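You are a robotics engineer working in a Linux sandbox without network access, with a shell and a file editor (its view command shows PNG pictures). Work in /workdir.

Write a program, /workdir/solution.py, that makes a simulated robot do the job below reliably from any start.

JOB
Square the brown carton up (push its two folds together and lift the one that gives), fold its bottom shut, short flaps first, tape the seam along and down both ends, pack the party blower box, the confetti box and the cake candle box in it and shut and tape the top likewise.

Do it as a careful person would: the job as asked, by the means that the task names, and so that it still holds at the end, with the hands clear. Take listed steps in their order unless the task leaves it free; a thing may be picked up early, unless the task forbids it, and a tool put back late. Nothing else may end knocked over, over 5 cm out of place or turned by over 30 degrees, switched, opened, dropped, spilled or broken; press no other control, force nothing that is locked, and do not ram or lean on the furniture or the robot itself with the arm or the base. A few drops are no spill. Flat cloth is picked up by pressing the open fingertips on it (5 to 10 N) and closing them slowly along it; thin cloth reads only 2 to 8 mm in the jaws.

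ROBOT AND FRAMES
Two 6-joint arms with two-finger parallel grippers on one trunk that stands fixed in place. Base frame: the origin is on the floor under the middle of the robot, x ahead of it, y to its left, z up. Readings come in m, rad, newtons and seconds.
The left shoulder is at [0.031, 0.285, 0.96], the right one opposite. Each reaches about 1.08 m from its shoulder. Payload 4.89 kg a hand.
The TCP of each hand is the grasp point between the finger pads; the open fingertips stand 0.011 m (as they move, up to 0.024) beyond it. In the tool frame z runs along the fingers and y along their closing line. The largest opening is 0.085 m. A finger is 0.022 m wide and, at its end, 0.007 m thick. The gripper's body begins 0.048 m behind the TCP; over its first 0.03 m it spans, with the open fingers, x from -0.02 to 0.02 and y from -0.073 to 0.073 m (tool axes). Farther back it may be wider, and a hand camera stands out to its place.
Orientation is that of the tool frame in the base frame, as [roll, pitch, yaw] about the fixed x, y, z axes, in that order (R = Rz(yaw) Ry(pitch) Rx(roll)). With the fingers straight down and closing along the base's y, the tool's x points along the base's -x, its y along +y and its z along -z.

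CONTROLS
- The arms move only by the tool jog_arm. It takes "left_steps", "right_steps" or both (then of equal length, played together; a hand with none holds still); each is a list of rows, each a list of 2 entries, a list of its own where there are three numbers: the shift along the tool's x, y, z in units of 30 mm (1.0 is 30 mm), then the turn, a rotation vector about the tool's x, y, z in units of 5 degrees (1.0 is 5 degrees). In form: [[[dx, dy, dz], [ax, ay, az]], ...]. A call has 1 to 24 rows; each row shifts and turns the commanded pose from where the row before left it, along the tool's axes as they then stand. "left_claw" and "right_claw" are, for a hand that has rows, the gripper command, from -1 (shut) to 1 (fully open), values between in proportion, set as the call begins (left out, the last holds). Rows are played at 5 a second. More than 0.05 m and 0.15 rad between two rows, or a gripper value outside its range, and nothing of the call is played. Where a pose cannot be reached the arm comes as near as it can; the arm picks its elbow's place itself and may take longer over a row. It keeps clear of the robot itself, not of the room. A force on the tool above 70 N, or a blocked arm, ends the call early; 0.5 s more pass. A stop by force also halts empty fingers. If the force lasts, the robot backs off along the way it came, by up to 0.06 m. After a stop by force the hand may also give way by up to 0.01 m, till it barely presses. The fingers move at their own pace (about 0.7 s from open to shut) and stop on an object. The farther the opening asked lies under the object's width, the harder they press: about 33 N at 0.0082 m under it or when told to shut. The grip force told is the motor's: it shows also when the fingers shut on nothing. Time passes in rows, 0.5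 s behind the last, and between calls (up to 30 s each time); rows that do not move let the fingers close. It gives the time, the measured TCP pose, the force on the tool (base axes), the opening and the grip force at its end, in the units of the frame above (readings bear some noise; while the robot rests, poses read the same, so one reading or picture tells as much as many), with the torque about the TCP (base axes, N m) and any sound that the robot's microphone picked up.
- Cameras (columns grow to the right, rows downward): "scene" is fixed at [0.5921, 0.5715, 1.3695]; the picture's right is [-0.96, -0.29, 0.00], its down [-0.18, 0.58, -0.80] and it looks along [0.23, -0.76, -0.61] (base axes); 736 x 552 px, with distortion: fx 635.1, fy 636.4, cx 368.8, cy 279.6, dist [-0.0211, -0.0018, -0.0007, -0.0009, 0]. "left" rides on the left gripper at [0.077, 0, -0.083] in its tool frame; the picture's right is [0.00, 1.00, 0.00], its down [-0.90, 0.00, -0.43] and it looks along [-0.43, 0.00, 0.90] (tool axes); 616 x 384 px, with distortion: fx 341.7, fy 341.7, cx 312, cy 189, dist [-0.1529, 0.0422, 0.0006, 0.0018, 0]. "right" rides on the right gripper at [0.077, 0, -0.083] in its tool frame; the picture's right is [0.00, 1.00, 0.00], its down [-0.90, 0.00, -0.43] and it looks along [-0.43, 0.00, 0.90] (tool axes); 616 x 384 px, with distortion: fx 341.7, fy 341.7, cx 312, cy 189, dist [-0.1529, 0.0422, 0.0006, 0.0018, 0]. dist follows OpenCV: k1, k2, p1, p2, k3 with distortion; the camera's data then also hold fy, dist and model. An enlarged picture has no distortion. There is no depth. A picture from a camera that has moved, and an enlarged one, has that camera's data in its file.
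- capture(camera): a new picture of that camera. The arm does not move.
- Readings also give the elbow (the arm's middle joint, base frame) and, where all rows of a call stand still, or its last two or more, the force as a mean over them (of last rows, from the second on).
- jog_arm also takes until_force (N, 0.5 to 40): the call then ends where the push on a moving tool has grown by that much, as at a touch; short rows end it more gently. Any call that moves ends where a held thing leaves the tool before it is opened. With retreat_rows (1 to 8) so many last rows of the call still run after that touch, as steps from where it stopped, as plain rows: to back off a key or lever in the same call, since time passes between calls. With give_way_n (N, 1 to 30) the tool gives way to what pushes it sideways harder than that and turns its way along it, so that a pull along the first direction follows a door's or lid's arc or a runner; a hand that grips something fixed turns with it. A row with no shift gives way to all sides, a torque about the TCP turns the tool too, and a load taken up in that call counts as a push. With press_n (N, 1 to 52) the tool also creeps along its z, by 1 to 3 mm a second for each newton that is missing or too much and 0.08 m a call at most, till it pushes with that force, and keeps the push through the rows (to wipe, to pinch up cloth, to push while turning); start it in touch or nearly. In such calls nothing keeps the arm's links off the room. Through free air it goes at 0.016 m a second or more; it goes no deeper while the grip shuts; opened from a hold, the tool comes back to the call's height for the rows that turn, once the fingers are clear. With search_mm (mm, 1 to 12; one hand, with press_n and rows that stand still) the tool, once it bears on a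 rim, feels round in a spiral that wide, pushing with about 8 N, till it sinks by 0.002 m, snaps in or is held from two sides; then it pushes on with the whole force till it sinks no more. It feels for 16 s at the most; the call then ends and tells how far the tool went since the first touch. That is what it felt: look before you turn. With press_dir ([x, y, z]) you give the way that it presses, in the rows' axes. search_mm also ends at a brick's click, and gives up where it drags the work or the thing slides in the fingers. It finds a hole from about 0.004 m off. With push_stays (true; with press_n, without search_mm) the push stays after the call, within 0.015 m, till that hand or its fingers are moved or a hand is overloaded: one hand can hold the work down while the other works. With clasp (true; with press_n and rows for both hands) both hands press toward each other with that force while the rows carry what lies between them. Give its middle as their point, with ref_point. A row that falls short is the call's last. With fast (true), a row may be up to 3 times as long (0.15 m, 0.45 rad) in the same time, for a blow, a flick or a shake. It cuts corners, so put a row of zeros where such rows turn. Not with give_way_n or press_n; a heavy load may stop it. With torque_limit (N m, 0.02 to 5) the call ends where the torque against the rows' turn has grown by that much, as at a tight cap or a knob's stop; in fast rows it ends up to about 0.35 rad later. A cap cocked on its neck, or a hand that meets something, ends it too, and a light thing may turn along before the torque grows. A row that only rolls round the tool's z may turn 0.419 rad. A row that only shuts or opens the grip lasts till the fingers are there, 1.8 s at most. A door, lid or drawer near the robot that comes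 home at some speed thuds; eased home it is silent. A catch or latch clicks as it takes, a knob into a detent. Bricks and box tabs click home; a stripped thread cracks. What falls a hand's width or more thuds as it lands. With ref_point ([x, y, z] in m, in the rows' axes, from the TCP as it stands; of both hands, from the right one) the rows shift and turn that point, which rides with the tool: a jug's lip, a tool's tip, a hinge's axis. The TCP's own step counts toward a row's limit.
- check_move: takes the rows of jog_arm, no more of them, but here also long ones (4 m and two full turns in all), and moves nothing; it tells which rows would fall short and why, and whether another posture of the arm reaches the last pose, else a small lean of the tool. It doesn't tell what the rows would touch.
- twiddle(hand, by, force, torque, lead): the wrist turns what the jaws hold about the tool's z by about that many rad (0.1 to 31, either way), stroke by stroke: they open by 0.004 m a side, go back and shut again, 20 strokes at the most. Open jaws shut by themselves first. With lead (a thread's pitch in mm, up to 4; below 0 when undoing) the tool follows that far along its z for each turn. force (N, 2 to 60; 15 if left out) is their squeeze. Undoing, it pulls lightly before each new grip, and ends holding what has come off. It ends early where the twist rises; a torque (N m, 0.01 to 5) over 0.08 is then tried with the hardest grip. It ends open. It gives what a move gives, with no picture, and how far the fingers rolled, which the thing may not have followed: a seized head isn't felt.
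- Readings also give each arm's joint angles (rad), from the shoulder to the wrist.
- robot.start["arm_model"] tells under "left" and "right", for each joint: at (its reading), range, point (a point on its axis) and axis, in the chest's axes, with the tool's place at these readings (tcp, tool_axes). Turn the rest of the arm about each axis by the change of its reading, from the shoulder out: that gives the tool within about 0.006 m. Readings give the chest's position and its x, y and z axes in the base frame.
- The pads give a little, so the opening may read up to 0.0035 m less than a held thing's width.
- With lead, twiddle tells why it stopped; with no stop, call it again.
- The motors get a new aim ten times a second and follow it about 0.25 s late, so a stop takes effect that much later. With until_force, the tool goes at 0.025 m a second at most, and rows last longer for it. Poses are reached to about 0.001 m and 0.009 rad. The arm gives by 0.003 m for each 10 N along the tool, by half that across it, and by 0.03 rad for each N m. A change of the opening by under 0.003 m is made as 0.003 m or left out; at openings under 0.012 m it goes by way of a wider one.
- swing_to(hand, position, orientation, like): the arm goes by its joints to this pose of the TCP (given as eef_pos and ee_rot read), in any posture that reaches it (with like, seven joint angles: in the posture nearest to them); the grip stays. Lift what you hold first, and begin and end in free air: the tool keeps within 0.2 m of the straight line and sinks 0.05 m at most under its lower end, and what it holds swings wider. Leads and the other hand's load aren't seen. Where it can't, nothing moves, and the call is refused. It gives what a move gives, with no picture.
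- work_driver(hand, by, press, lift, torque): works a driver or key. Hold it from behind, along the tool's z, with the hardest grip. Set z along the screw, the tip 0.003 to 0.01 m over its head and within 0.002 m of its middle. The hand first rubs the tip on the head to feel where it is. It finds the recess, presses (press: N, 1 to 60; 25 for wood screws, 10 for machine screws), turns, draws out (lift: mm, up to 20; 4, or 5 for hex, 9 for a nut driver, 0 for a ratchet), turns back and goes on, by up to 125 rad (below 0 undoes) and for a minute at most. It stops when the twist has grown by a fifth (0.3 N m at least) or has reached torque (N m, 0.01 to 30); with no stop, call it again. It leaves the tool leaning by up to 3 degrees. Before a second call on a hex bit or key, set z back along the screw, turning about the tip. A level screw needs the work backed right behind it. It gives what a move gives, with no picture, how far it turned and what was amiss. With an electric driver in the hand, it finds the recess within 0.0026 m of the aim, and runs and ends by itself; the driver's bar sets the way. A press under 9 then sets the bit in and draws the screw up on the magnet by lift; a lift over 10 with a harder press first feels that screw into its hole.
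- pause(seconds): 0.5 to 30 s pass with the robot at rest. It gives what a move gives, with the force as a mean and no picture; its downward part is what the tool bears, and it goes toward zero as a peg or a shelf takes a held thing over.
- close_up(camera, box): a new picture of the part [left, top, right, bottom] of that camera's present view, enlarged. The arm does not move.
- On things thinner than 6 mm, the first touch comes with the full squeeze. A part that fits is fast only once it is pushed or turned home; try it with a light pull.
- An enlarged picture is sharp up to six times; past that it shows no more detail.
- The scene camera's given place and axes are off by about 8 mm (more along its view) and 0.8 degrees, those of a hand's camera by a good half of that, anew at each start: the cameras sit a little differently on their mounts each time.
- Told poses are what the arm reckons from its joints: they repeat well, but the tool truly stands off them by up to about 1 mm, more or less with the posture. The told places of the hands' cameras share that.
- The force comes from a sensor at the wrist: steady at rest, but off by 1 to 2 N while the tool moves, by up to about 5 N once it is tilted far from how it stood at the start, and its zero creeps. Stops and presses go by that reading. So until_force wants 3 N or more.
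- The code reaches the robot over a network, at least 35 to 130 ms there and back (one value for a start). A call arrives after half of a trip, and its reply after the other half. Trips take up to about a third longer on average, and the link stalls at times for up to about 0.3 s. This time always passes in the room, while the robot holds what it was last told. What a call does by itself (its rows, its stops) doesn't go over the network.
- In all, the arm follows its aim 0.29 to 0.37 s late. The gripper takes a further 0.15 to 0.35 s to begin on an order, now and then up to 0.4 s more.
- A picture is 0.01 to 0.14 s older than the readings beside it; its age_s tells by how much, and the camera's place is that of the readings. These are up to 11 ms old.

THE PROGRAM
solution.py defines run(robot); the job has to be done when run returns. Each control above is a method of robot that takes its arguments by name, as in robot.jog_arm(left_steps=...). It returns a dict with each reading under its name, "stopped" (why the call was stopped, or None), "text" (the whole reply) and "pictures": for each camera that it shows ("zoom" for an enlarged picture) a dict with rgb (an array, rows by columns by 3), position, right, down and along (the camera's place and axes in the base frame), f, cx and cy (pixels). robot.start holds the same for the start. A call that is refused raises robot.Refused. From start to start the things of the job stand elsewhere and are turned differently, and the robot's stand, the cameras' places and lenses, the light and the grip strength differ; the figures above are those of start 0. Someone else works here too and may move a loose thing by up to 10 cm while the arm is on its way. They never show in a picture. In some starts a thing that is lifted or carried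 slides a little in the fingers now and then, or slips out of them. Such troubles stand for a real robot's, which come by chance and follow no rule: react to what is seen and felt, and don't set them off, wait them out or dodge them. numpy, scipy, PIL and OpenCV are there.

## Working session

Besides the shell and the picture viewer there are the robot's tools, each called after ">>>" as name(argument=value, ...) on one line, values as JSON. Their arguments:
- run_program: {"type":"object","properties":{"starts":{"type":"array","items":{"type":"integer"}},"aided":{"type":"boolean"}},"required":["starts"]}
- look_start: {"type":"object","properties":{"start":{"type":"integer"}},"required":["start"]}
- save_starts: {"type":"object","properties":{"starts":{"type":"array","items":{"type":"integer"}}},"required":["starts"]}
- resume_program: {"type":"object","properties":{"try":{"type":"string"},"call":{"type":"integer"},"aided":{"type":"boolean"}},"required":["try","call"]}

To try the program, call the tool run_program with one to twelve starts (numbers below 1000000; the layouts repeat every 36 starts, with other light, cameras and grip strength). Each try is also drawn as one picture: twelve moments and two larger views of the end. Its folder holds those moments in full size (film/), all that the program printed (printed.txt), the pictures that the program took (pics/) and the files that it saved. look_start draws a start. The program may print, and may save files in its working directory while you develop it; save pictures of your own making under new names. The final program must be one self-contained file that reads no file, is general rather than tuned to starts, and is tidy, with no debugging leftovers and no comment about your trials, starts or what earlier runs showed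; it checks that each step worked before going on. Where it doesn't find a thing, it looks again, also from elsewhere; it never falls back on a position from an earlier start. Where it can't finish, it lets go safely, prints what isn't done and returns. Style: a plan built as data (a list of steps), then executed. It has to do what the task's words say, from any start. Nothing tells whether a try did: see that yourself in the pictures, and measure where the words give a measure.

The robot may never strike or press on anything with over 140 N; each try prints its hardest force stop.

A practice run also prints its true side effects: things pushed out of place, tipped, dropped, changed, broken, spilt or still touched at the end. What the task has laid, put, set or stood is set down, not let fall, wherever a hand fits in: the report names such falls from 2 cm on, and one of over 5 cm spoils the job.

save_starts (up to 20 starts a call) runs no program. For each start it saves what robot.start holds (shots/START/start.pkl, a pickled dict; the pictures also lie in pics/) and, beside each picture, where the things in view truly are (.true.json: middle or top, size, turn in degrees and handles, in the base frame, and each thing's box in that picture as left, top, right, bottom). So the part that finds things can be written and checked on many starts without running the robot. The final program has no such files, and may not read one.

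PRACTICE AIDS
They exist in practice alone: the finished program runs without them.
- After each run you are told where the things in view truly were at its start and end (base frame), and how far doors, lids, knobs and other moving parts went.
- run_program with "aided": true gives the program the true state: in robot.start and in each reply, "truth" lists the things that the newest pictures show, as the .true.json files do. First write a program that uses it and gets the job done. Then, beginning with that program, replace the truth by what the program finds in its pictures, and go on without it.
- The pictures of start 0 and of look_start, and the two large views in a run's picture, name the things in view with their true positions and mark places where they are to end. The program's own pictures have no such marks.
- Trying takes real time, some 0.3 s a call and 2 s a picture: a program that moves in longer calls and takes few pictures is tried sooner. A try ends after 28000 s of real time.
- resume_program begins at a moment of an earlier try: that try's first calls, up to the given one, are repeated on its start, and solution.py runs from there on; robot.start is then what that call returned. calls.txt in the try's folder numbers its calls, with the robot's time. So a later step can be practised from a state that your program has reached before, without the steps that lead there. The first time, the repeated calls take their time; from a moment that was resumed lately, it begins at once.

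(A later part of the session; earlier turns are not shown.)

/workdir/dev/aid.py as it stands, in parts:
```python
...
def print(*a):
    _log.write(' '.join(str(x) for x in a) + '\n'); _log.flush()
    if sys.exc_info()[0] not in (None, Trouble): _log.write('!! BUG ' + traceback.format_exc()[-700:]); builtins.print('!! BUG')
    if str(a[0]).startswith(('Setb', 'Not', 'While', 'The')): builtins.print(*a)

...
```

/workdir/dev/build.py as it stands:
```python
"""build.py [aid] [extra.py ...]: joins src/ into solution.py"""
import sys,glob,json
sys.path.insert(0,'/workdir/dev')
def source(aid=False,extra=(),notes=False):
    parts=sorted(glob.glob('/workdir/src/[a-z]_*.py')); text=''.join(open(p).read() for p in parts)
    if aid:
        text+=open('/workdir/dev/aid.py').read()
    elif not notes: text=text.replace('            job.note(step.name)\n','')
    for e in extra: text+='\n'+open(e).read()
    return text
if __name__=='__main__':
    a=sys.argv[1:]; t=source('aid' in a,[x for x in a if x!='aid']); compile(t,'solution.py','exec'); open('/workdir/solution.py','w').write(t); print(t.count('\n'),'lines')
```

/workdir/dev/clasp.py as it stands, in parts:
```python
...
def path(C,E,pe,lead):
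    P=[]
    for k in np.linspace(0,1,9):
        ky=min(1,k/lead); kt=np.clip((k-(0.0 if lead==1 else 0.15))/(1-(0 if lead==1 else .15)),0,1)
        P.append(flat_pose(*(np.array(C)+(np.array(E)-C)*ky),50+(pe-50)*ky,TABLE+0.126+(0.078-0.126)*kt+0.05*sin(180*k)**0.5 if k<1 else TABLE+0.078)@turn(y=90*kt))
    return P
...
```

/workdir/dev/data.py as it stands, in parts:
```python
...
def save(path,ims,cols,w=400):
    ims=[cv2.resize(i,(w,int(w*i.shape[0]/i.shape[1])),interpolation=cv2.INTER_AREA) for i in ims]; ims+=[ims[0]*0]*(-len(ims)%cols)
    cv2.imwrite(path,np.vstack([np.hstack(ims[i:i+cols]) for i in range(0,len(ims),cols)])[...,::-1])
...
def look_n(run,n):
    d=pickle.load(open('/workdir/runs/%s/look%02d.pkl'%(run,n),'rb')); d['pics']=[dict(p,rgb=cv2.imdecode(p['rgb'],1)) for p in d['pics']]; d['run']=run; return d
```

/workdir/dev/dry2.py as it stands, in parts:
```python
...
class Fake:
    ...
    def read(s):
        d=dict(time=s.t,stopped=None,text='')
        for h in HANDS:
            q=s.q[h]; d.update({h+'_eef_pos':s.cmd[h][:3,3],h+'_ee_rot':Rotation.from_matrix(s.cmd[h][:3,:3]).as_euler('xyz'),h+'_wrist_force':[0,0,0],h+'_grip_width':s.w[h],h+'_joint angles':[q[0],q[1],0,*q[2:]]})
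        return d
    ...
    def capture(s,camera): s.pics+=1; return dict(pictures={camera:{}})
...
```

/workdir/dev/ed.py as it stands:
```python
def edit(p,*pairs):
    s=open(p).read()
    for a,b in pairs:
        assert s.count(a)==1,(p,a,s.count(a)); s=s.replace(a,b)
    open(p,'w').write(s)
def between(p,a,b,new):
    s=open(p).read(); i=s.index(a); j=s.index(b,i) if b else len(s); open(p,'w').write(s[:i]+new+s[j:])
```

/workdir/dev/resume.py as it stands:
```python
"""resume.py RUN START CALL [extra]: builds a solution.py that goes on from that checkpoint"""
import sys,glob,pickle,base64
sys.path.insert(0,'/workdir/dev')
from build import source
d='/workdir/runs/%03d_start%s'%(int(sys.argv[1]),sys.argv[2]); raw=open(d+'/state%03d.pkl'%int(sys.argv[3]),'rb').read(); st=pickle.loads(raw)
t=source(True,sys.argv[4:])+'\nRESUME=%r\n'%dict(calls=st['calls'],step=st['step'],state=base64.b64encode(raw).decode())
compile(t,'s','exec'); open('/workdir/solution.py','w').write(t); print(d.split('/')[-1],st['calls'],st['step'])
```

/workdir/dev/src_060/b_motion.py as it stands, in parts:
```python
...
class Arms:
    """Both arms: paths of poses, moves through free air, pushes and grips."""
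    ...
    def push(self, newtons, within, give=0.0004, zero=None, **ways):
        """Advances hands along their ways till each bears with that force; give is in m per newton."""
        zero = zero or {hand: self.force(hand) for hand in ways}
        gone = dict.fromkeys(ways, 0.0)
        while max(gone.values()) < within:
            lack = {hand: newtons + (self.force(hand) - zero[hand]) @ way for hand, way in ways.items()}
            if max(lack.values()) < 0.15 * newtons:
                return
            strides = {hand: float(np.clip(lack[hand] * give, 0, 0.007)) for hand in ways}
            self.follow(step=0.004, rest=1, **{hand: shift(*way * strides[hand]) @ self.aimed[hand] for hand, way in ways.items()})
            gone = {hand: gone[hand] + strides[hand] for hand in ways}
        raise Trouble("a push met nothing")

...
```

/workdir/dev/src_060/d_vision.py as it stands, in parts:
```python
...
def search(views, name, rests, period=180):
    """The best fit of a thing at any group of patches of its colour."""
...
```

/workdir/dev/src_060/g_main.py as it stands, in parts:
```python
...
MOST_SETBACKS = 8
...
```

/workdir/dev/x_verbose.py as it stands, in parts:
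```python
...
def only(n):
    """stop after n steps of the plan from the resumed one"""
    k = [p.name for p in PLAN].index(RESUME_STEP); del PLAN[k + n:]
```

```bash
cd /workdir && grep -v '^    ~' runs/060_start1044/log.txt | cut -c1-170 | sed -n 1,75p; awk '/^# tape the bottom/{p=1} /^Setback/{if(p){print; exit}} p' runs/060_start1044/log.txt | cut -c1-150 | grep '~' | tail -42
```

```text
  carton (0.7782 -0.2966) h-10.2 c2 f-1 -1 -1 -1 L shares 0.78 moved [-22. -97.] err [ 1. -3.  0.  0. -1. -1. -1. -1.]
   low match gun 0.00
   low match gun 0.00
   low match gun 0.00
   low match gun 0.00
   low match confetti box 0.01
  survey edge 0.630 gun [-4.1 -8.   0.  -2. ]  party [ 1.  -1.1  0.5 -0.2]  confe [ 1.5 -1.2  0.   0.2]  cake  [-0.7  1.7  0.  -1.4] 
# lay the flat carton ready t=38 call 18
  carton (0.7787 -0.2867) h-0.8 c2 f-3 2 -1 -2 L shares 0.75 moved [-1.  3.] err [ 1.  0. -0.  0. -3.  1. -1. -2.]
# square the carton up t=80 call 36
  carton (0.7774 -0.3499) h-1.0 c41 f-4 2 1 -2 L shares 0.84 moved [-0. -0.] err [ 0. -1. -0.  0. -4.  2.  1. -2.]
# stand it up, bottom on top t=131 call 57
   take the flap 0.0036 18.7 [ 0.9  0.2 -3.3]
  carton (0.7298 -0.2019) h49.6 c52 f-0 2 2 -0  shares 0.87 0.26 moved [-2. -1.] err [-1. -2. -1.  1. -0.  1.  2. -0.]
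# make it stay square t=164 call 69
   take the flap 0.0036 18.4 [-0.6  0.   0.3]
   check 80 left hand would fall short: row 4, 5, 6, 7, 8 (row 4: the arm would meet the other arm; short by 0.0
   check 81 left hand would fall short: row 4, 5, 6, 7, 8 (row 4: the arm would meet the other arm; short by 0.0
  carton (0.7269 -0.1982) h49.5 c86 f-1 1 1 0  shares 0.87 moved [1. 5.] err [-1. -2. -0. -0. -1.  0.  2.  0.]
# fold the bottom's short flaps t=209 call 88
  carton (0.7216 -0.1972) h49.5 c88 f-3 84 1 93  shares 0.86 moved [-3.  5.] err [-1. -2. -0.  0. -1. -1.  2. -0.]
# fold the bottom's long flaps t=244 call 100
  carton (0.7169 -0.2041) h49.7 c89 f49 93 40 93  shares 0.74 moved [-8. -1.] err [-1. -2. -0. -0.  3.  6.  0. -0.]
# tape the bottom t=275 call 111
  carton (0.7178 -0.2037) h49.6 c89 f88 90 91 90  shares 0.86 moved [ 1. -0.] err [-1. -2. -0. -0. -2. -2.  1. -3.]
  gun [-0.4 -6.6  0.  -1.2]  match 0.80
   take the tape gun 0.0229 23.2 [-0.3  0.  -2.3]
  gauge front 1.4
   gun slid [-0.1  0.   1.6] -0.7 deg miss 0.10
   gun slid [-0.7  0.  -2.8] 0.6 deg miss 0.27
   gun slid [ 3.9  0.  41.9] -11.4 deg miss 0.17
Setback while trying to tape the bottom: a push met nothing.
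  carton (0.7379 -0.2087) h54.1 c93 f87 90 88 89  shares 0.82 0.82 moved [  9. -18.] err [-1. -2. -0.  0. -3. -0. -2. -4.]
   low match gun 0.01
   low match gun 0.02
   low match gun 0.00
   low match confetti box 0.01
  survey edge 0.630 gun [-1.3 -8.9  0.  -1.9]  party [ 1.  -1.4  0.5  0.1]  confe [ 1.  -1.9  0.   0.2]  cake  [-0.2  1.7  0.  -0.2] 
# tape the bottom t=478 call 209
  gun [ 2.1 -4.5  0.  -0.4]  match 0.81
  carton (0.7379 -0.2087) h54.4 c92 f91 90 90 90  shares 0.85 moved [-0. -0.] err [-1. -2.  0. -0.  1. -0. -1. -3.]
  gun [ 2.1 -5.   0.  -0.4]  match 0.80
   take the tape gun 0.0221 22.7 [ 0.1  0.5 -1. ]
Setback while trying to tape the bottom: the tape gun's handle is not gripped at the right place.
  carton (0.7303 -0.2036) h53.5 c93 f86 89 87 89  shares 0.81 0.82 moved [-0.  9.] err [-1. -2. -0.  0. -4. -1. -4. -4.]
   low match gun 0.00
   low match gun 0.00
   low match confetti box 0.01
  survey edge 0.630 gun [-2.  -7.3  0.  -1.6]  party [-0.3 -1.4  0.5  0.9]  confe [ 1.5 -1.9  0.  -0.4]  cake  [-1.5  1.3  0.  -0.6] 
# tape the bottom t=593 call 256
  gun [-1.3 -8.   0.  -1.2]  match 0.80
  carton (0.7301 -0.2040) h53.6 c92 f91 88 90 90  shares 0.84 moved [-0. -0.] err [-1. -2. -0.  0.  1. -2. -1. -3.]
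  gun n o   t r u t h match 0.80
   take the tape gun 0.0224 23.1 [-0.2 -0.1 -2. ]
  gauge front 0.6
   gun slid [-0.3  0.   1.3] -0.2 deg miss 0.15
   gun slid [-0.4  0.  -1.2] 0.4 deg miss 0.15
   gun slid [-0.1  0.   3.8] -1.0 deg miss 0.12
# put the tape gun back after the bottom t=728 call 316
  gun [ 1.6 -4.2  0.  -0.2]  match 0.81
# check the bottom's tape t=760 call 326
  carton (0.7341 -0.2023) h55.4 c92 f86 87 87 89  shares 0.82 0.85 moved [ 4. -2.] err [-2. -2. -0. -0. -4. -3. -3. -4.]
# tip the carton on its side t=780 call 335
  !! truth residual max [0. 0. 0.] mean [ 0.  0. -0.] tilt 177
  carton (0.7400 -0.2023) h30.0 c88 f0 0 0 0 L shares 0.53 0.24 moved [0. 0.] err [-139.  -52.   24.    0.    0.   -0.   -0.   -1.]
  !! truth residual max [0. 0. 0.] mean [ 0.  0. -0.] tilt 177
  carton (0.8787 -0.1363) h4.0 c86 f-3 0 -1 -2 L shares 0.56 0.22 moved [153. -12.] err [ 5. -0. -2. -2.  0. -0. -1. -3.]
# stand it on its bottom t=840 call 361
   take the flap 0.012 20.0 [ 1.   1.1 10.2]
  carton (0.7303 -0.2037) h49.7 c87 f2 -0 1 2  shares 0.83 0.60 moved [-3. -3.] err [-2. -3.  0. -0.  1. -0.  2.  2.]
# spread the long flaps t=874 call 373
  carton (0.7584 -0.1747) h47.8 c87 f-29 0 -21 2  shares 0.83 moved [40. -3.] err [-3. -3. -0. -0.  0. -0.  2.  2.]
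  carton (0.7589 -0.1748) h48.2 c88 f-38 -0 -51 3  shares 0.81 moved [ 0. -0.] err [ -3.  -3.   0.  -0.   1.  -0. -13.   2.]
# pack the party blower box t=935 call 395
  box right party blower box [-1.6  0.7  0.5  0.1]  match 0.60
    ~ 136 tape_seam:1456 r [ 2.2  0.7 -4.6] [-0.  2.  1.] 0.0229  
    ~ 137 push:324 r [ 2.5  0.9 -4.5] [0. 3. 1.] 0.0229  
    ~ 138 push:324 r [ 2.1  1.  -4.5] [2. 2. 0.] 0.0229  
    ~ 139 push:324 r [ 2.2 -3.4 -4.4] [ 7.  1. -5.] 0.0229  
    ~ 140 push:324 r [ 2.6 -6.3 -4.2] [10.  1. -8.] 0.0229  
    ~ 141 tape_seam:1458 r [ 2.2 -4.9 -5.9] [ 9.  2. -7.] 0.0231  
    ~ 142 tape_seam:1459 r [ 2.3  1.3 -5.1] [1. 2. 1.] 0.0229  
    ~ 144 tape_seam:1461 r [ 2.4  1.1 -4.5] [1. 2. 1.] 0.0229  
    ~ 145 push:324 r [ 2.1  1.  -4.1] [0. 3. 1.] 0.0229  
    ~ 146 push:324 r [ 2.2 -1.5  0.9] [ 4.  2. -2.] 0.0229  
    ~ 147 push:324 r [ 2.  -3.6  0.6] [ 6.  2. -5.] 0.0229  
    ~ 148 push:324 r [ 1.6 -3.5  5.4] [ 7.  3. -5.] 0.0229  
    ~ 149 push:324 r [ 1.9 -3.6  7.2] [ 6.  2. -4.] 0.0229  
    ~ 150 tape_seam:1464 r [ 1.6  0.9 -2.1] [0. 4. 1.] 0.0221  
    ~ 151 tape_seam:1466 l [-0.5 -0.5  0.9] [-1.  1. -0.] 0.0000 stopped in row 4 (left hand): the he 
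    ~ 152 tape_seam:1466 l [-0.  -0.4  0. ] [-0. -0. -0.] 0.0000  
    ~ 153 tape_seam:1467 l [-0.2 -0.2  0.7] [ 0.  1. -0.] 0.0000  
    ~ 154 push:324 l [-0.7 -0.4  3.5] [ 0.  1. -0.] 0.0000  
    ~ 155 push:324 l [-0.7  0.6 12.3] [-1.  0.  0.] 0.0000  
    ~ 156 push:324 l [-0.6  0.4 18.5] [-1.  0.  1.] 0.0000  
    ~ 157 push:324 l [-0.2  3.4 21.8] [-1.  0.  1.] 0.0000  
    ~ 158 tape_seam:1470 r [ 2.4  2.  -4.5] [2. 2. 1.] 0.0221  
    ~ 160 tape_seam:1473 r [ 2.4  0.9 -6.5] [0. 1. 3.] 0.0221  
    ~ 161 tape_seam:1473 r [ 2.7  1.2 -7.3] [1. 1. 3.] 0.0221  
    ~ 162 push:324 r [ 2.3  1.3 -7.5] [2. 1. 3.] 0.0221  
    ~ 163 push:324 r [ 2.5  4.  -7.4] [0. 1. 5.] 0.0221  
    ~ 164 push:324 r [ 2.7  6.5 -7.1] [-1.  1.  7.] 0.0224  
    ~ 165 push:324 r [ 2.4  6.5 -7.1] [-1.  1.  7.] 0.0229  
    ~ 166 push:324 r [ 2.4  5.7 -7.3] [-1.  1.  7.] 0.0229  
    ~ 167 push:324 r [ 2.4  6.1 -7.2] [-1.  1.  7.] 0.0229  
    ~ 168 push:324 r [ 2.4  6.9 -7. ] [-1.  2.  8.] 0.0231  
    ~ 169 push:324 r [ 2.4  6.5 -7.1] [-1.  1.  8.] 0.0237  
    ~ 170 push:324 r [ 2.7  6.1 -7.3] [-1.  1.  8.] 0.0237  
    ~ 171 push:324 r [ 2.3  6.7 -7. ] [-1.  1.  8.] 0.0239  
    ~ 172 push:324 r [ 2.5  6.9 -7. ] [-2.  2.  8.] 0.0244  
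    ~ 173 push:324 r [ 2.4  6.5 -7.3] [-2.  1.  9.] 0.0247  
    ~ 174 push:324 r [ 2.3  7.2 -6.8] [-2.  2.  9.] 0.0252  
    ~ 175 push:324 r [ 2.3  7.1 -6.9] [-2.  1.  9.] 0.0252  
    ~ 176 push:324 r [ 2.5  7.4 -6.9] [-2.  2.  9.] 0.0255  
    ~ 177 push:324 r [ 2.4  7.3 -6.8] [-2.  2.  9.] 0.0260  
    ~ 178 push:324 r [ 1.9  7.4 -6.9] [-2.  2. 10.] 0.0265  
    ~ 179 push:324 r [ 2.1  8.  -6.7] [-2.  2. 10.] 0.0265  
```

```bash
cd /workdir && cat > /tmp/p.py <<'E'
import glob,re,numpy as np
for d in sorted(glob.glob('runs/059_*')+glob.glob('runs/060_*')):
    L=open(d+'/log.txt').read().split('\n'); n=0; seq=[]; grip=None
    for i,l in enumerate(L):
        if 'take the tape gun' in l: grip=l.split()[5]; n=0
        if 'gun slid' in l:
            n+=1
            if n==3:
                rows=[]
                for m in L[i+1:i+30]:
                    if '~' not in m: break
                    f=re.findall(r'\[([^\]]*)\]',m); v=np.array(f[0].split(),float); o=re.search(r'\] (0\.\d{4})',m)[1]
                    rows.append(('P' if 'push' in m else '|')+'%.1f'%v[1]+('(%s)'%o[3:] if float(o)>0.0234 else ''))
                    if len([r for r in rows if r[0]=='|'])>=3: break
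                print(d[-4:],grip,l.split(']')[1].split()[0],' '.join(rows)[:150])
E
python3 /tmp/p.py
```

```text
1012 41.8 -0.4 |-1.0 |-0.6 P3.9 P5.9 P6.4 |7.6
1012 41.7 -0.3 |-0.5 |0.0 P1.0 P7.2 |8.1
1015 30.7 -0.6 |0.8 |0.9 P1.3 P3.9 P7.5 P7.3 P8.6 |9.8
1015 31.1 0.3 |1.2 |1.9 P1.6 P7.3 P9.3 |8.9
1017 31.8 -0.7 |-2.4 |-1.8 P-1.3 P2.1 P3.4 P3.6 P5.8 |6.2
1017 31.8 -0.0 |-2.5 |-1.9 P1.5 P4.6 P5.4 |5.0
1021 40.7 -0.3 |-1.4 |-1.4 P-0.3 P3.8 P4.3 P5.4 |6.5
1021 40.3 0.3 |-1.6 |-1.0 P-1.1 P3.5 P6.0 |6.2
1032 23.5 -0.1 |0.1 |0.3 P1.5 P7.4 |7.9
1037 24.9 -0.4 |0.3 |0.3 P0.7 P4.7 P6.2 P7.8 |8.2
1037 24.9 0.4 |0.5 |0.3 P0.8 P3.4 P7.1 P7.1 P8.3 |8.7
1038 28.9 -0.1 |0.1 |0.0 P0.4 P4.0 P6.5 P6.9 |8.2
1038 28.2 0.6 |0.0 |0.0 P2.9 P6.9 |7.0
1039 24.8 -1.1 |-1.1 |-1.5 P-1.0 P4.0 P3.7 P5.3 |6.7
1039 25.0 0.5 |-0.7 |-0.5 P1.0 P5.8 P6.9 |7.5
1040 23.1 -0.8 |-2.1 |-3.2 P-2.3 P-0.5 P3.5 P4.7 |5.3
1040 22.9 1.1 |-2.2 |-2.4 P0.2 P4.3 P4.7 |5.2
1041 40.7 0.1 |-1.1 |-1.8 P-1.6 P3.6 P4.6 P5.6 |6.0
1041 41.1 0.5 |-0.5 |-0.9 P2.1 P4.3 P6.8 |7.2
1042 32.3 -0.7 |0.3 |1.3 P1.3 P1.4 P6.7 P7.2 P8.0 P8.3 |8.3
1042 32.9 0.1 |1.2 |1.6 P1.2 P4.8 P7.4 P8.7 |10.3
1061 42.6 -0.5 |-0.0 |0.5 P3.3 P6.4 P7.9 |8.5
1061 42.8 -0.4 |-0.1 |0.7 P2.9 P7.1 P8.4 |9.5
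1043 28.7 -0.6 |-1.0 |-2.0 P-1.2 P2.8 P3.8 P5.7 |6.4
1044 23.2 -11.4 |0.9 |1.2 P1.3 P4.0 P6.5 P6.5 P5.7 P6.1 P6.9 P6.5(237) P6.1(237) P6.7(239) P6.9(244) P6.5(247) P7.2(252) P7.1(252) P7.4(255) P7.3(260) P7.4(265) P8.0(
1044 23.1 -1.0 |0.9 |0.5 P0.8 P4.9 P6.7 P7.1 P8.5 |7.9
1046 35.7 -0.1 |0.9 |1.4 P1.6 P7.2 P7.2 P7.0 P8.2 |8.7
1049 23.6 -0.4 |0.4 |1.3 P1.5 P3.7 P6.7 P6.8 P8.1 |8.7
1052 35.2 0.0 |-0.3 |-0.4 P-0.2 P1.4 P5.8 P6.5 |6.6
1055 34.8 -0.8 |-1.7 |-1.9 P-1.6 P2.0 P3.7 P4.3 P4.8 P6.1 |7.0
1055 34.9 -0.8 |-2.0 |-2.0 P-1.6 P3.0 P4.8 |5.5
1058 34.2 0.3 |1.4 |1.3 P1.8 P6.2 P7.2 P7.5 P9.4 |9.9
1063 40.1 -0.0 |0.1 |0.1 P0.4 P2.5 P5.8 P7.6 |9.1
1063 39.3 -5.2 |0.2 |0.5 P-0.0 P5.4 P7.1 P7.2 P8.5 |9.4
1068 19.1 -0.7 |0.8 |1.4 P2.9 P7.2 P7.5 P8.0 P8.1 P9.0 |9.0
1071 21.2 -0.9 |0.7 |1.7 P2.2 P6.6 P7.6 P9.1 |9.0
```

```bash
cd /workdir && awk '/^# tip the carton/{p=1} /^# spread/{if(p){exit}} p' runs/060_start1044/log.txt | cut -c1-170; echo; awk '/^# tip the carton/{p=1} /^# spread/{if(p){exit}} p' runs/060_start1043/log.txt | cut -c1-170;  ls runs/060_start1044 runs/060_start1044/film | head -90 | tr '\n' ' '; grep -n -i "moved\|someone\|disturb" runs/060_start1044/*.txt | grep -v log.txt | head
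```

```text
# tip the carton on its side t=780 call 335
    ~ 336 travel:383 l [-0.3 -1.1  2.9] [ 2.  4. -0.] 0.0504  
    ~ 338 travel:383 r [1.9 2.4 1.6] [-3.  4.  0.] 0.0000  
    ~ 339 travel:383 r [2.2 2.6 1.7] [-4.  4.  0.] 0.0000  
    ~ 340 approach:289 l [-0.5 -0.6  2.3] [ 2.  3. -1.] 0.0504 r [2.7 2.  1.7] [-4.  3.  0.] 0.0000  
    ~ 341 push:324 l [-0.1 -0.4  2.7] [ 2.  3. -1.] 0.0504 r [2.6 2.3 1.6] [-4.  3.  0.] 0.0000  
    ~ 342 push:324 l [-0.5  3.3  3.3] [ 1.  4. -2.] 0.0507 r [ 2.  -1.9  1.6] [-4.  4. -0.] 0.0000  
    ~ 343 push:324 l [0.1 8.7 3.6] [ 0.  5. -3.] 0.0507 r [ 1.7 -7.3  1.2] [-4.  5. -0.] 0.0000  
    ~ 344 tip_over:1532 l [2.1 8.1 5.1] [1. 0. 1.] 0.0528 r [-1.2 -6.9  6.2] [0. 5. 0.] 0.0000  
    ~ 345 tip_over:1532 l [-0.   1.1  0.5] [-1. -0.  0.] 0.0512 r [0.3 0.4 1.4] [-0.  3.  0.] 0.0000 stopped in row 3 (left hand): the he 
    ~ 346 tip_over:1532 l [6.  9.7 5.3] [1. 1. 1.] 0.0528 r [-4.  -9.8  6.8] [0. 5. 0.] 0.0000  
    ~ 347 tip_over:1533 l [1.4 2.  1.9] [ 0.  0. -0.] 0.0512 r [0.4 0.3 1.9] [-1.  5.  0.] 0.0000 stopped in row 4 (left hand): the he 
    ~ 348 tip_over:1533 l [ 6.3  9.8 13.6] [ 5. -1.  2.] 0.0536 r [-3.2 -7.8  7.5] [-1. -1. -0.] 0.0000  
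    ~ 349 tip_over:1534 l [-0.5 -0.5  0.2] [-0.  1.  0.] 0.0497 r [1.7 2.4 1.6] [-1.  5.  0.] 0.0000 stopped in row 3 (left hand): the he 
    ~ 350 tip_over:1534 l [-0.1 -0.4 -0.2] [ 1. -0.  0.] 0.0497 r [1.2 2.1 1.3] [-0.  4.  0.] 0.0000  
    ~ 351 tip_over:1535 l [-0.1 -0.3 -0.2] [ 1. -0.  0.] 0.0497 r [1.  2.3 1.4] [0. 4. 0.] 0.0000  
    ~ 352 travel:383 l [ 0.4 -0.1 -0.1] [0. 1. 0.] 0.0497  
    ~ 353 travel:383 r [0.1 0.8 0. ] [1. 0. 0.] 0.0853  
    ~ 354 travel:383 r [-0.1  0.8  0.2] [ 1.  0. -0.] 0.0853  
    ~ 356 travel:383 r [0.1 1.4 0.9] [1. 2. 0.] 0.0853  
  !! truth residual max [0. 0. 0.] mean [ 0.  0. -0.] tilt 177
  carton (0.7400 -0.2023) h30.0 c88 f0 0 0 0 L shares 0.53 0.24 moved [0. 0.] err [-139.  -52.   24.    0.    0.   -0.   -0.   -1.]
    ~ 358 travel:383 r [-0.3  0.5  0.3] [ 0. -0.  0.] 0.0853  
    ~ 360 travel:383 r [-0.6  0.5  0.5] [ 1. -0.  0.] 0.0853  
  !! truth residual max [0. 0. 0.] mean [ 0.  0. -0.] tilt 177
  carton (0.8787 -0.1363) h4.0 c86 f-3 0 -1 -2 L shares 0.56 0.22 moved [153. -12.] err [ 5. -0. -2. -2.  0. -0. -1. -3.]
# stand it on its bottom t=840 call 361
    ~ 362 travel:383 r [ 0.4  1.3 -3.6] [ 3.  1. -0.] 0.0551  
    ~ 363 approach:289 r [ 0.2  1.3 -3.3] [ 3.  1. -0.] 0.0551  
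    ~ 364 grip:296 r [ 1.1  1.  10.2] [12. -0.  4.] 0.0120  
   take the flap 0.012 20.0 [ 1.   1.1 10.2]
    ~ 365 stand_up:1216 r [-0.7  0.1 -0.9] [ 1. -0. -0.] 0.0036  
    ~ 366 stand_up:1216 r [-0.8  0.1 -0.8] [1. 0. 0.] 0.0036  
    ~ 367 stand_up:1217 r [-1.1  0.5 -0.2] [ 1.  2. -0.] 0.0036 stopped in row 11 (right hand): the  
    ~ 368 grip:296 r [-1.3  0.2  0.6] [1. 1. 0.] 0.0504  
    ~ 369 nudge:293 r [-1.5  0.2  0.1] [1. 1. 0.] 0.0507  
    ~ 370 travel:383 r [0.9 1.6 1.4] [0. 3. 0.] 0.0853  
    ~ 372 travel:383 r [0.1 0.6 0.1] [ 0.  0. -0.] 0.0853  
  carton (0.7303 -0.2037) h49.7 c87 f2 -0 1 2  shares 0.83 0.60 moved [-3. -3.] err [-2. -3.  0. -0.  1. -0.  2.  2.]

# tip the carton on its side t=433 call 188
    ~ 189 travel:383 l [-0.1 -1.4 -1.9] [-1.  1. -0.] 0.0504  
    ~ 191 travel:383 r [-0.5  1.8 -0.9] [ 1.  2. -0.] 0.0000  
    ~ 192 approach:289 l [ 0.1 -1.1 -2.4] [-2.  0. -0.] 0.0504 r [ 0.3  1.7 -0.2] [-0.  2. -0.] 0.0000  
    ~ 193 push:324 l [-0.1 -0.8 -2.6] [-2. -0. -0.] 0.0504 r [ 0.1  1.8 -1.1] [1. 2. 0.] 0.0000  
    ~ 194 push:324 l [-0.5  2.2 -2. ] [-2.  1.  0.] 0.0504 r [ 0.2 -2.4 -0.5] [ 1.  2. -0.] 0.0000  
    ~ 195 push:324 l [ 0.1  9.1 -1.3] [-1.  1.  0.] 0.0504 r [ 0.5 -7.6 -0.5] [0. 4. 0.] 0.0000  
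    ~ 196 tip_over:1532 l [1.4 8.2 0.4] [-1.  2.  0.] 0.0504 r [-2.9 -6.4 -0.9] [ 1.  4. -0.] 0.0000  
    ~ 197 tip_over:1532 l [ 2.8 10.   1.4] [-1.  2.  1.] 0.0508 r [-3.8 -8.2 -1. ] [ 2.  4. -0.] 0.0000  
    ~ 198 tip_over:1533 l [2.5 7.3 0.6] [1. 2. 0.] 0.0508 r [-3.1 -6.1  1.3] [ 1.  3. -0.] 0.0000  
    ~ 199 tip_over:1534 l [-0.7 -0.6  0.2] [-1.  1. -1.] 0.0504 r [-0.5  1.4 -0.3] [ 1.  1. -0.] 0.0000  
    ~ 200 tip_over:1535 l [-0.1 -0.5  0.5] [-0.  1. -0.] 0.0504 r [-1.   2.  -1.3] [ 2.  1. -0.] 0.0000  
    ~ 201 travel:383 l [-0.2  0.2 -0.8] [ 0. -0. -0.] 0.0504  
    ~ 202 travel:383 r [-0.  -0.1  0.7] [-0. -0.  0.] 0.0849  
    ~ 204 travel:383 r [0.3 1.5 0.6] [1. 2. 0.] 0.0849  
  carton (0.7422 -0.2478) h30.0 c92 f-4 -2 1 1 L shares 0.91 0.48 moved [ 1. -3.] err [ 0. -2. -0.  1. -5. -1. -0.  0.]
# stand it on its bottom t=475 call 205
    ~ 206 travel:383 r [2.9 0.5 2.9] [-5.  1.  0.] 0.0547  
    ~ 207 approach:289 r [2.2 0.4 2.9] [-5.  1.  0.] 0.0547  
    ~ 208 grip:296 r [ 4.2 -0.3 14.8] [5. 2. 1.] 0.0097  
   take the flap 0.0097 26.5 [ 3.8  1.9 14.8]
    ~ 209 stand_up:1216 r [-0.2  0.5  0.2] [0. 1. 0.] 0.0037  
    ~ 210 stand_up:1216 r [-0.6 -0.4 -0.2] [ 2. -0.  0.] 0.0037  
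    ~ 211 stand_up:1217 r [-0.5  0.1  1.6] [ 1.  1. -0.] 0.0037 stopped in row 11 (right hand): the  
    ~ 212 grip:296 r [-0.2  0.5  0.8] [ 0.  1. -0.] 0.0499  
    ~ 213 nudge:293 r [-0.4 -0.   0.5] [0. 0. 0.] 0.0499  
    ~ 214 travel:383 r [-0.2  0.7  0. ] [ 0.  1. -0.] 0.0849  
    ~ 216 travel:383 r [-0.7 -0.1  1.1] [-0. -1.  0.] 0.0849  
  carton (0.7014 -0.2414) h49.9 c91 f3 -2 2 2  shares 0.83 0.61 moved [-0. -2.] err [-1. -2. -0. -0.  1. -1.  2.  2.]
runs/060_start1044: calls.txt film film.png log.txt look01.pkl look02.pkl look03.pkl look04.pkl look05.pkl look06.pkl look07.pkl look08.pkl look09.pkl look10.pkl look11.pkl look12.pkl look13.pkl look14.pkl look15.pkl look16.pkl look17.pkl look18.pkl look19.pkl look20.pkl look21.pkl look22.pkl look23.pkl look24.pkl look25.pkl look26.pkl look27.pkl look28.pkl look29.pkl look30.pkl look31.pkl look32.pkl look33.pkl look34.pkl look35.pkl look36.pkl look37.pkl look38.pkl look39.pkl look40.pkl look41.pkl look42.pkl look43.pkl look44.pkl look45.pkl look46.pkl look47.pkl look48.pkl look49.pkl look50.pkl look51.pkl look52.pkl look53.pkl look54.pkl look55.pkl look56.pkl look57.pkl look58.pkl pics printed.txt solution.py state018.pkl state036.pkl state057.pkl state069.pkl state088.pkl state100.pkl state111.pkl state209.pkl state256.pkl state316.pkl state326.pkl state335.pkl state361.pkl state373.pkl state395.pkl state424.pkl state684.pkl state746.pkl state772.pkl state796.pkl state822.pkl state848.pkl state874.pkl  
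```

```bash
cd /workdir && cat dev/data.py | head -60; grep -n "344\|345\|346\|347\|348\|349" runs/060_start1044/calls.txt | head -8 | cut -c1-260
```

```text
"""loading of saved looks"""
import sys,glob,pickle,os,json,time
sys.path.insert(0,'/workdir/dev')
from build import source
exec(compile(source(),'solution','exec'))
A=open('/workdir/dev/aid.py').read(); exec(A[A.index('def true_carton'):A.index('RESUME = None')])
np.set_printoptions(precision=3,suppress=True,linewidth=200)
def looks(run,kind=None):
    for f in sorted(glob.glob(run+'/look*.pkl')):
        d=pickle.load(open(f,'rb'))
        if kind and d['kind'] not in kind: continue
        d['pics']=[dict(p,rgb=cv2.imdecode(p['rgb'],1)) for p in d['pics']]; d['file']=f[len('/workdir/runs/'):]; d['run']=run
        for k in('state','guess'):
            if isinstance(d.get(k),dict): d[k]=Carton(**d[k])
        yield d
RUNS=sorted(glob.glob('/workdir/runs/050_*')+['/workdir/runs/049_start15','/workdir/runs/049_start9','/workdir/runs/044_start4','/workdir/runs/044_start34','/workdir/runs/044_start29','/workdir/runs/044_start7'])
def save(path,ims,cols,w=400):
    ims=[cv2.resize(i,(w,int(w*i.shape[0]/i.shape[1])),interpolation=cv2.INTER_AREA) for i in ims]; ims+=[ims[0]*0]*(-len(ims)%cols)
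    cv2.imwrite(path,np.vstack([np.hstack(ims[i:i+cols]) for i in range(0,len(ims),cols)])[...,::-1])
SW={}
def views_of(d,hand=None): return [View(p,SW.setdefault((d['run'],p['camera']),[])).remounted(d['mounts'][p['camera']][0]) for p in d['pics'] if hand in(None,p['camera'])]
def drawn(v,solids,base=None,c=(0,255,255)):
    im=np.uint8(np.clip(v.rgb if base is None else base,0,255)).copy()
    for s in solids: cv2.polylines(im,[cv2.convexHull(np.int32(np.clip(v.pixels(s),-3000,3000)*8))],True,c,1,cv2.LINE_AA,3)
    return im
def look_n(run,n):
    d=pickle.load(open('/workdir/runs/%s/look%02d.pkl'%(run,n),'rb')); d['pics']=[dict(p,rgb=cv2.imdecode(p['rgb'],1)) for p in d['pics']]; d['run']=run; return d
144:144 344.2 s jog_arm
145:145 345.6 s jog_arm
146:146 346.9 s jog_arm
147:147 348.1 s jog_arm
148:148 349.3 s jog_arm
344:344 804.0 s jog_arm
345:345 805.4 s jog_arm
346:346 806.5 s jog_arm
```

```bash
cd /workdir && cat > /tmp/v.py <<'E'
import sys; sys.path.insert(0,'/workdir/dev')
from data import *
ims=[]
for n in range(14,30):
    d=look_n('060_start1044',n); print(n,d['kind'],d['step'],len(d['pics']))
    if d['kind']=='carton' and ('check' in d['step'] or 'tip' in d['step'] or 'stand it on' in d['step']): ims+=[p['rgb'] for p in d['pics']]
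print(len(ims)); save('/workdir/v/a.png',ims,3,560)
E
python3 /tmp/v.py; ls runs/060_start1044/pics | wc -l
```

```text
14 survey tape the bottom 7
15 gun tape the bottom 1
16 carton tape the bottom 2
17 gun tape the bottom 1
18 gauge tape the bottom 1
19 survey tape the bottom 7
20 gun tape the bottom 1
21 carton tape the bottom 2
22 gun tape the bottom 1
23 gauge tape the bottom 1
24 held tape the bottom 1
25 held tape the bottom 1
26 held tape the bottom 1
27 gun put the tape gun back after the bottom 1
28 carton check the bottom's tape 2
29 carton tip the carton on its side 4
6
388
```

View /workdir/v/a.png

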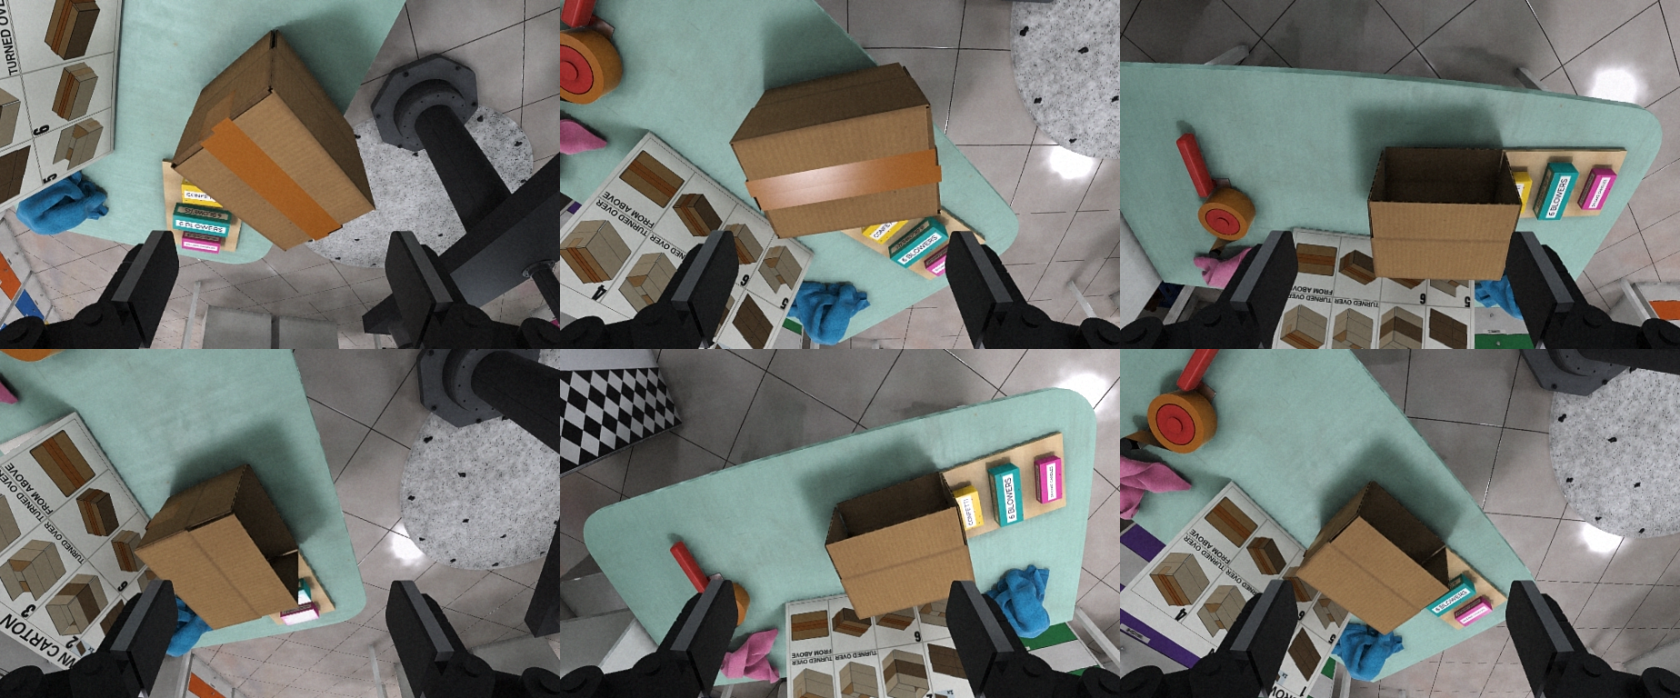

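```bash
cd /workdir && python3 - <<'E'
import sys; sys.path.insert(0,'dev')
from ed import *
edit('src/b_motion.py',
('''        """Advances hands along their ways till each bears with that force; give is in m per newton."""''',
 '''        """Advances hands along their ways till each bears with that force, or keeps on bearing with most of it; give is in m per newton."""'''),
('''        gone = dict.fromkeys(ways, 0.0)
''','''        gone, nearly = dict.fromkeys(ways, 0.0), 0
'''),
('''            if max(lack.values()) < 0.15 * newtons:
''','''            nearly += max(lack.values()) < 0.45 * newtons
            if max(lack.values()) < 0.15 * newtons or nearly > 4:
'''))
E
cat > /tmp/x.py <<'E'

RESUME_STEP="tip the carton on its side"; only(3); MOST_SETBACKS=0
_pl2=Arms.play
def _p2(s,paths,options):
    try: return _pl2(s,paths,options)
    finally:
        if any(f.name in ('tip_over','spread_long_flaps') for f in traceback.extract_stack()) and not any(f.name in ('see_carton','push') for f in traceback.extract_stack()):
            im=s.robot.robot.capture(camera='scene')['pictures']['scene']['rgb']; cv2.imwrite('sc%03d.png'%s.robot.calls,im[...,::-1])
Arms.play=_p2
E
python3 dev/resume.py 60 1044 335 dev/x_verbose.py /tmp/x.py
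```

```text
060_start1044 335 tip the carton on its side
```

>>> resume_program(try="060_start1044", call=335, aided=true)

```text
start 1044: the program ran to its end; ended at 835 s after 32 calls; force stops 0; side effects: none; picture: runs/061_start1044/film.png
truly, at the start (base frame, m): brown carton middle [0.791, -0.22, 0.742], turned -100.0 degrees; party blower box middle [0.815, 0.094, 0.768], turned -176.0 degrees; brown carton inside top [0.747, -0.212, 0.818], turned -100.0 degrees; confetti box middle [0.825, 0.0, 0.767], turned -172.0 degrees; cake candle box middle [0.805, 0.189, 0.763], turned -176.0 degrees; brown carton back bottom flap middle [0.677, -0.351, 0.751], turned to 0.0 degrees (shut 90.0, open 0.0); brown carton front bottom flap middle [0.704, -0.204, 0.742], turned to 0.0 degrees (shut 90.0, open 0.0); brown carton left bottom flap middle [0.714, -0.17, 0.748], turned to 0.0 degrees (shut 90.0, open 0.0); order board middle [0.815, 0.094, 0.745], turned -174.0 degrees; brown carton back wall middle [0.764, -0.367, 0.751], turned to 178.0 degrees (shut 90.0, open 0.0); brown carton left wall middle [0.797, -0.185, 0.748], turned to 2.0 degrees (shut 90.0, open 0.0); brown carton back top flap middle [0.852, -0.383, 0.751], turned to 0.0 degrees (shut 90.0, open 0.0)
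truly, at the end (base frame, m): brown carton middle [0.667, -0.247, 0.866], turned -61.0 degrees; party blower box middle [0.815, 0.094, 0.768], turned -176.0 degrees; brown carton inside top [0.734, -0.21, 0.911], turned -61.0 degrees; confetti box middle [0.825, 0.0, 0.767], turned -172.0 degrees; cake candle box middle [0.805, 0.189, 0.763], turned -176.0 degrees; brown carton front bottom flap middle [0.701, -0.228, 0.917], turned to 90.3 degrees (shut 90.0, open 0.0); brown carton right bottom flap middle [0.767, -0.272, 0.911], turned to 92.7 degrees (shut 90.0, open 0.0); brown carton right wall middle [0.787, -0.304, 0.866], turned to 92.4 degrees (shut 90.0, open 0.0)
truly, parts that move: brown carton back bottom flap turns from 90 (shut) to 0 (open) degrees: 0 at the start, -9.6 to 90.5 on the way, 90.3 at the end; brown carton front bottom flap turns from 90 (shut) to 0 (open) degrees: 0 at the start, -1.5 to 90.5 on the way, 90.3 at the end; brown carton left bottom flap turns from 90 (shut) to 0 (open) degrees: 0 at the start, 0 to 158.9 on the way, 90 at the end; brown carton back wall turns from 90 (shut) to 0 (open) degrees: 178 at the start, 45 to 178 on the way, 87.6 at the end; brown carton left wall turns from 90 (shut) to 0 (open) degrees: 2 at the start, 2 to 135 on the way, 92.4 at the end; brown carton back top flap turns from 90 (shut) to 0 (open) degrees: 0 at the start, 0 to 11.5 on the way, 0.8 at the end; brown carton left top flap turns from 90 (shut) to 0 (open) degrees: 0 at the start, -1 to 1.3 on the way, 1.3 at the end; brown carton front top flap turns from 90 (shut) to 0 (open) degrees: 0 at the start, 0 to 2.2 on the way, 0.7 at the end
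Setback while trying to tip the carton on its side: the carton has not tipped over.
Not done: tip the carton on its side; stand it on its bottom; spread the long flaps.
```

```bash
cd /workdir && cut -c1-170 runs/061_start1044/log.txt; python3 - <<'E'
import glob,cv2,numpy as np
fs=sorted(glob.glob('/workdir/runs/061_start1044/sc*.png')); print([f[-7:-4] for f in fs])
ims=[cv2.imread(f)[150:480,170:620] for f in fs[2:]][:12]; ims+=[ims[0]*0]*(-len(ims)%4)
cv2.imwrite('/workdir/v/a.png',np.vstack([np.hstack(ims[i:i+4]) for i in range(0,len(ims),4)]))
E
```

```text
# tip the carton on its side t=782 call 336
    ~ 337 _p2:1947 l [-0.4 -1.   2.6] [ 2.  3. -1.] 0.0504  
    ~ 339 _p2:1947 r [2.3 1.9 1.3] [-4.  3.  0.] 0.0000  
    ~ 340 _p2:1947 r [2.6 2.3 1. ] [-4.  3.  0.] 0.0000  
    ~ 341 _p2:1947 l [-0.4 -1.   2.7] [ 2.  3. -1.] 0.0504 r [2.6 2.6 1.3] [-4.  3.  0.] 0.0000  
    ~ 342 _p2:1947 l [-0.6 -0.3  2.8] [ 2.  3. -1.] 0.0504 r [2.1 2.6 1.1] [-3.  3.  0.] 0.0000  
    ~ 343 _p2:1947 l [-0.1  5.4  3.2] [ 1.  4. -2.] 0.0507 r [ 2.4 -3.5  1.1] [-5.  4.  0.] 0.0000  
    ~ 344 _p2:1947 l [0.4 7.8 3.8] [ 1.  4. -3.] 0.0507 r [ 1.8 -6.2  1.6] [-5.  5.  0.] 0.0000  
    ~ 345 _p2:1947 l [1.5 6.4 3.4] [0. 1. 1.] 0.0525 r [-1.9 -4.5  4.8] [-1.  4.  0.] 0.0000  
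    ~ 346 _p2:1947 l [1.4 5.4 3.1] [1. 1. 1.] 0.0515 r [-1.3 -4.8  5.6] [-0.  5.  0.] 0.0000  
    ~ 347 _p2:1947 l [2.5 5.6 4. ] [1. 0. 1.] 0.0515 r [-1.5 -2.6  4.2] [-1.  5. -0.] 0.0000  
    ~ 348 _p2:1947 l [-0.2 -0.4 -0.1] [0. 0. 0.] 0.0499 r [1.4 2.7 1.4] [-0.  5.  0.] 0.0000  
    ~ 349 _p2:1947 l [-0.  -0.5 -0.4] [1. 0. 0.] 0.0497 r [1.1 2.  1.3] [-0.  3.  0.] 0.0000  
    ~ 350 _p2:1947 l [ 0.3 -0.1  0.1] [0. 0. 0.] 0.0497  
    ~ 351 _p2:1947 r [-0.6  0.5  0.4] [-0. -0.  0.] 0.0853  
    ~ 352 _p2:1947 r [-0.8  0.1  0.3] [-1. -0. -0.] 0.0853  
    ~ 354 _p2:1947 r [-0.   1.5  0.7] [1. 2. 0.] 0.0853  
  carton (0.7334 -0.2085) h28.9 c92 f85 85 87 89  shares 0.63 0.84 moved [-9. -2.] err [-0. -2. -0. -0. -5. -5. -3. -4.]
Setback while trying to tip the carton on its side: the carton has not tipped over.
    ~ 356 _p2:1947 l [0.3 0.4 0.1] [1. 0. 0.] 0.0497  
    ~ 357 _p2:1947 r [-0.1  1.9  1. ] [2. 2. 0.] 0.0853  
    ~ 358 _p2:1947 r [-1.   0.5  0.3] [-0. -1.  0.] 0.0853  
Not done: tip the carton on its side; stand it on its bottom; spread the long flaps.
['337', '339', '340', '341', '345', '346', '347', '348', '349']
```

View /workdir/v/a.png

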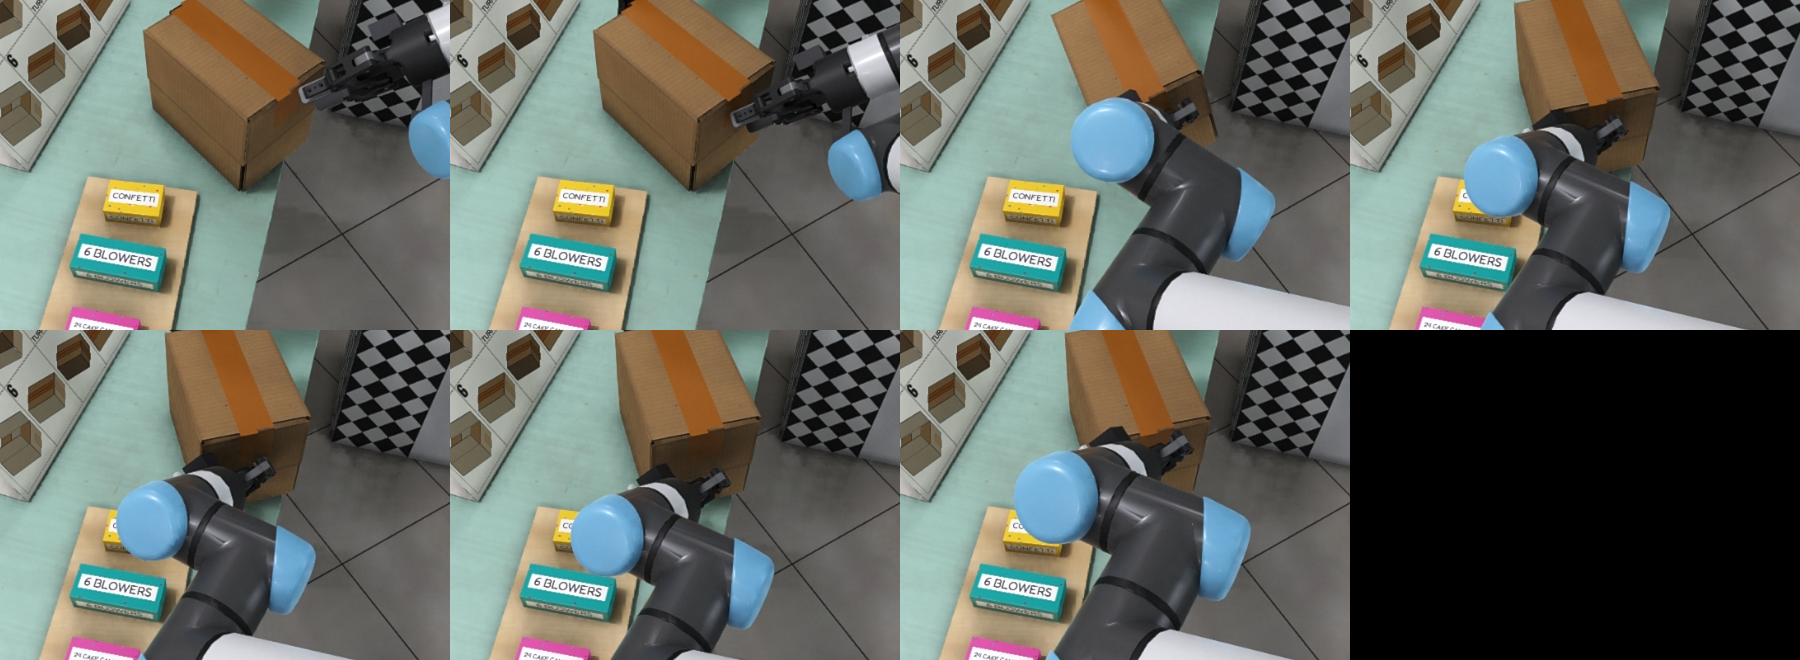

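```bash
cd /workdir && sed -i 's/MOST_SETBACKS=0/MOST_SETBACKS=3/' /tmp/x.py && python3 dev/resume.py 60 1044 335 dev/x_verbose.py /tmp/x.py
```

```text
060_start1044 335 tip the carton on its side
```

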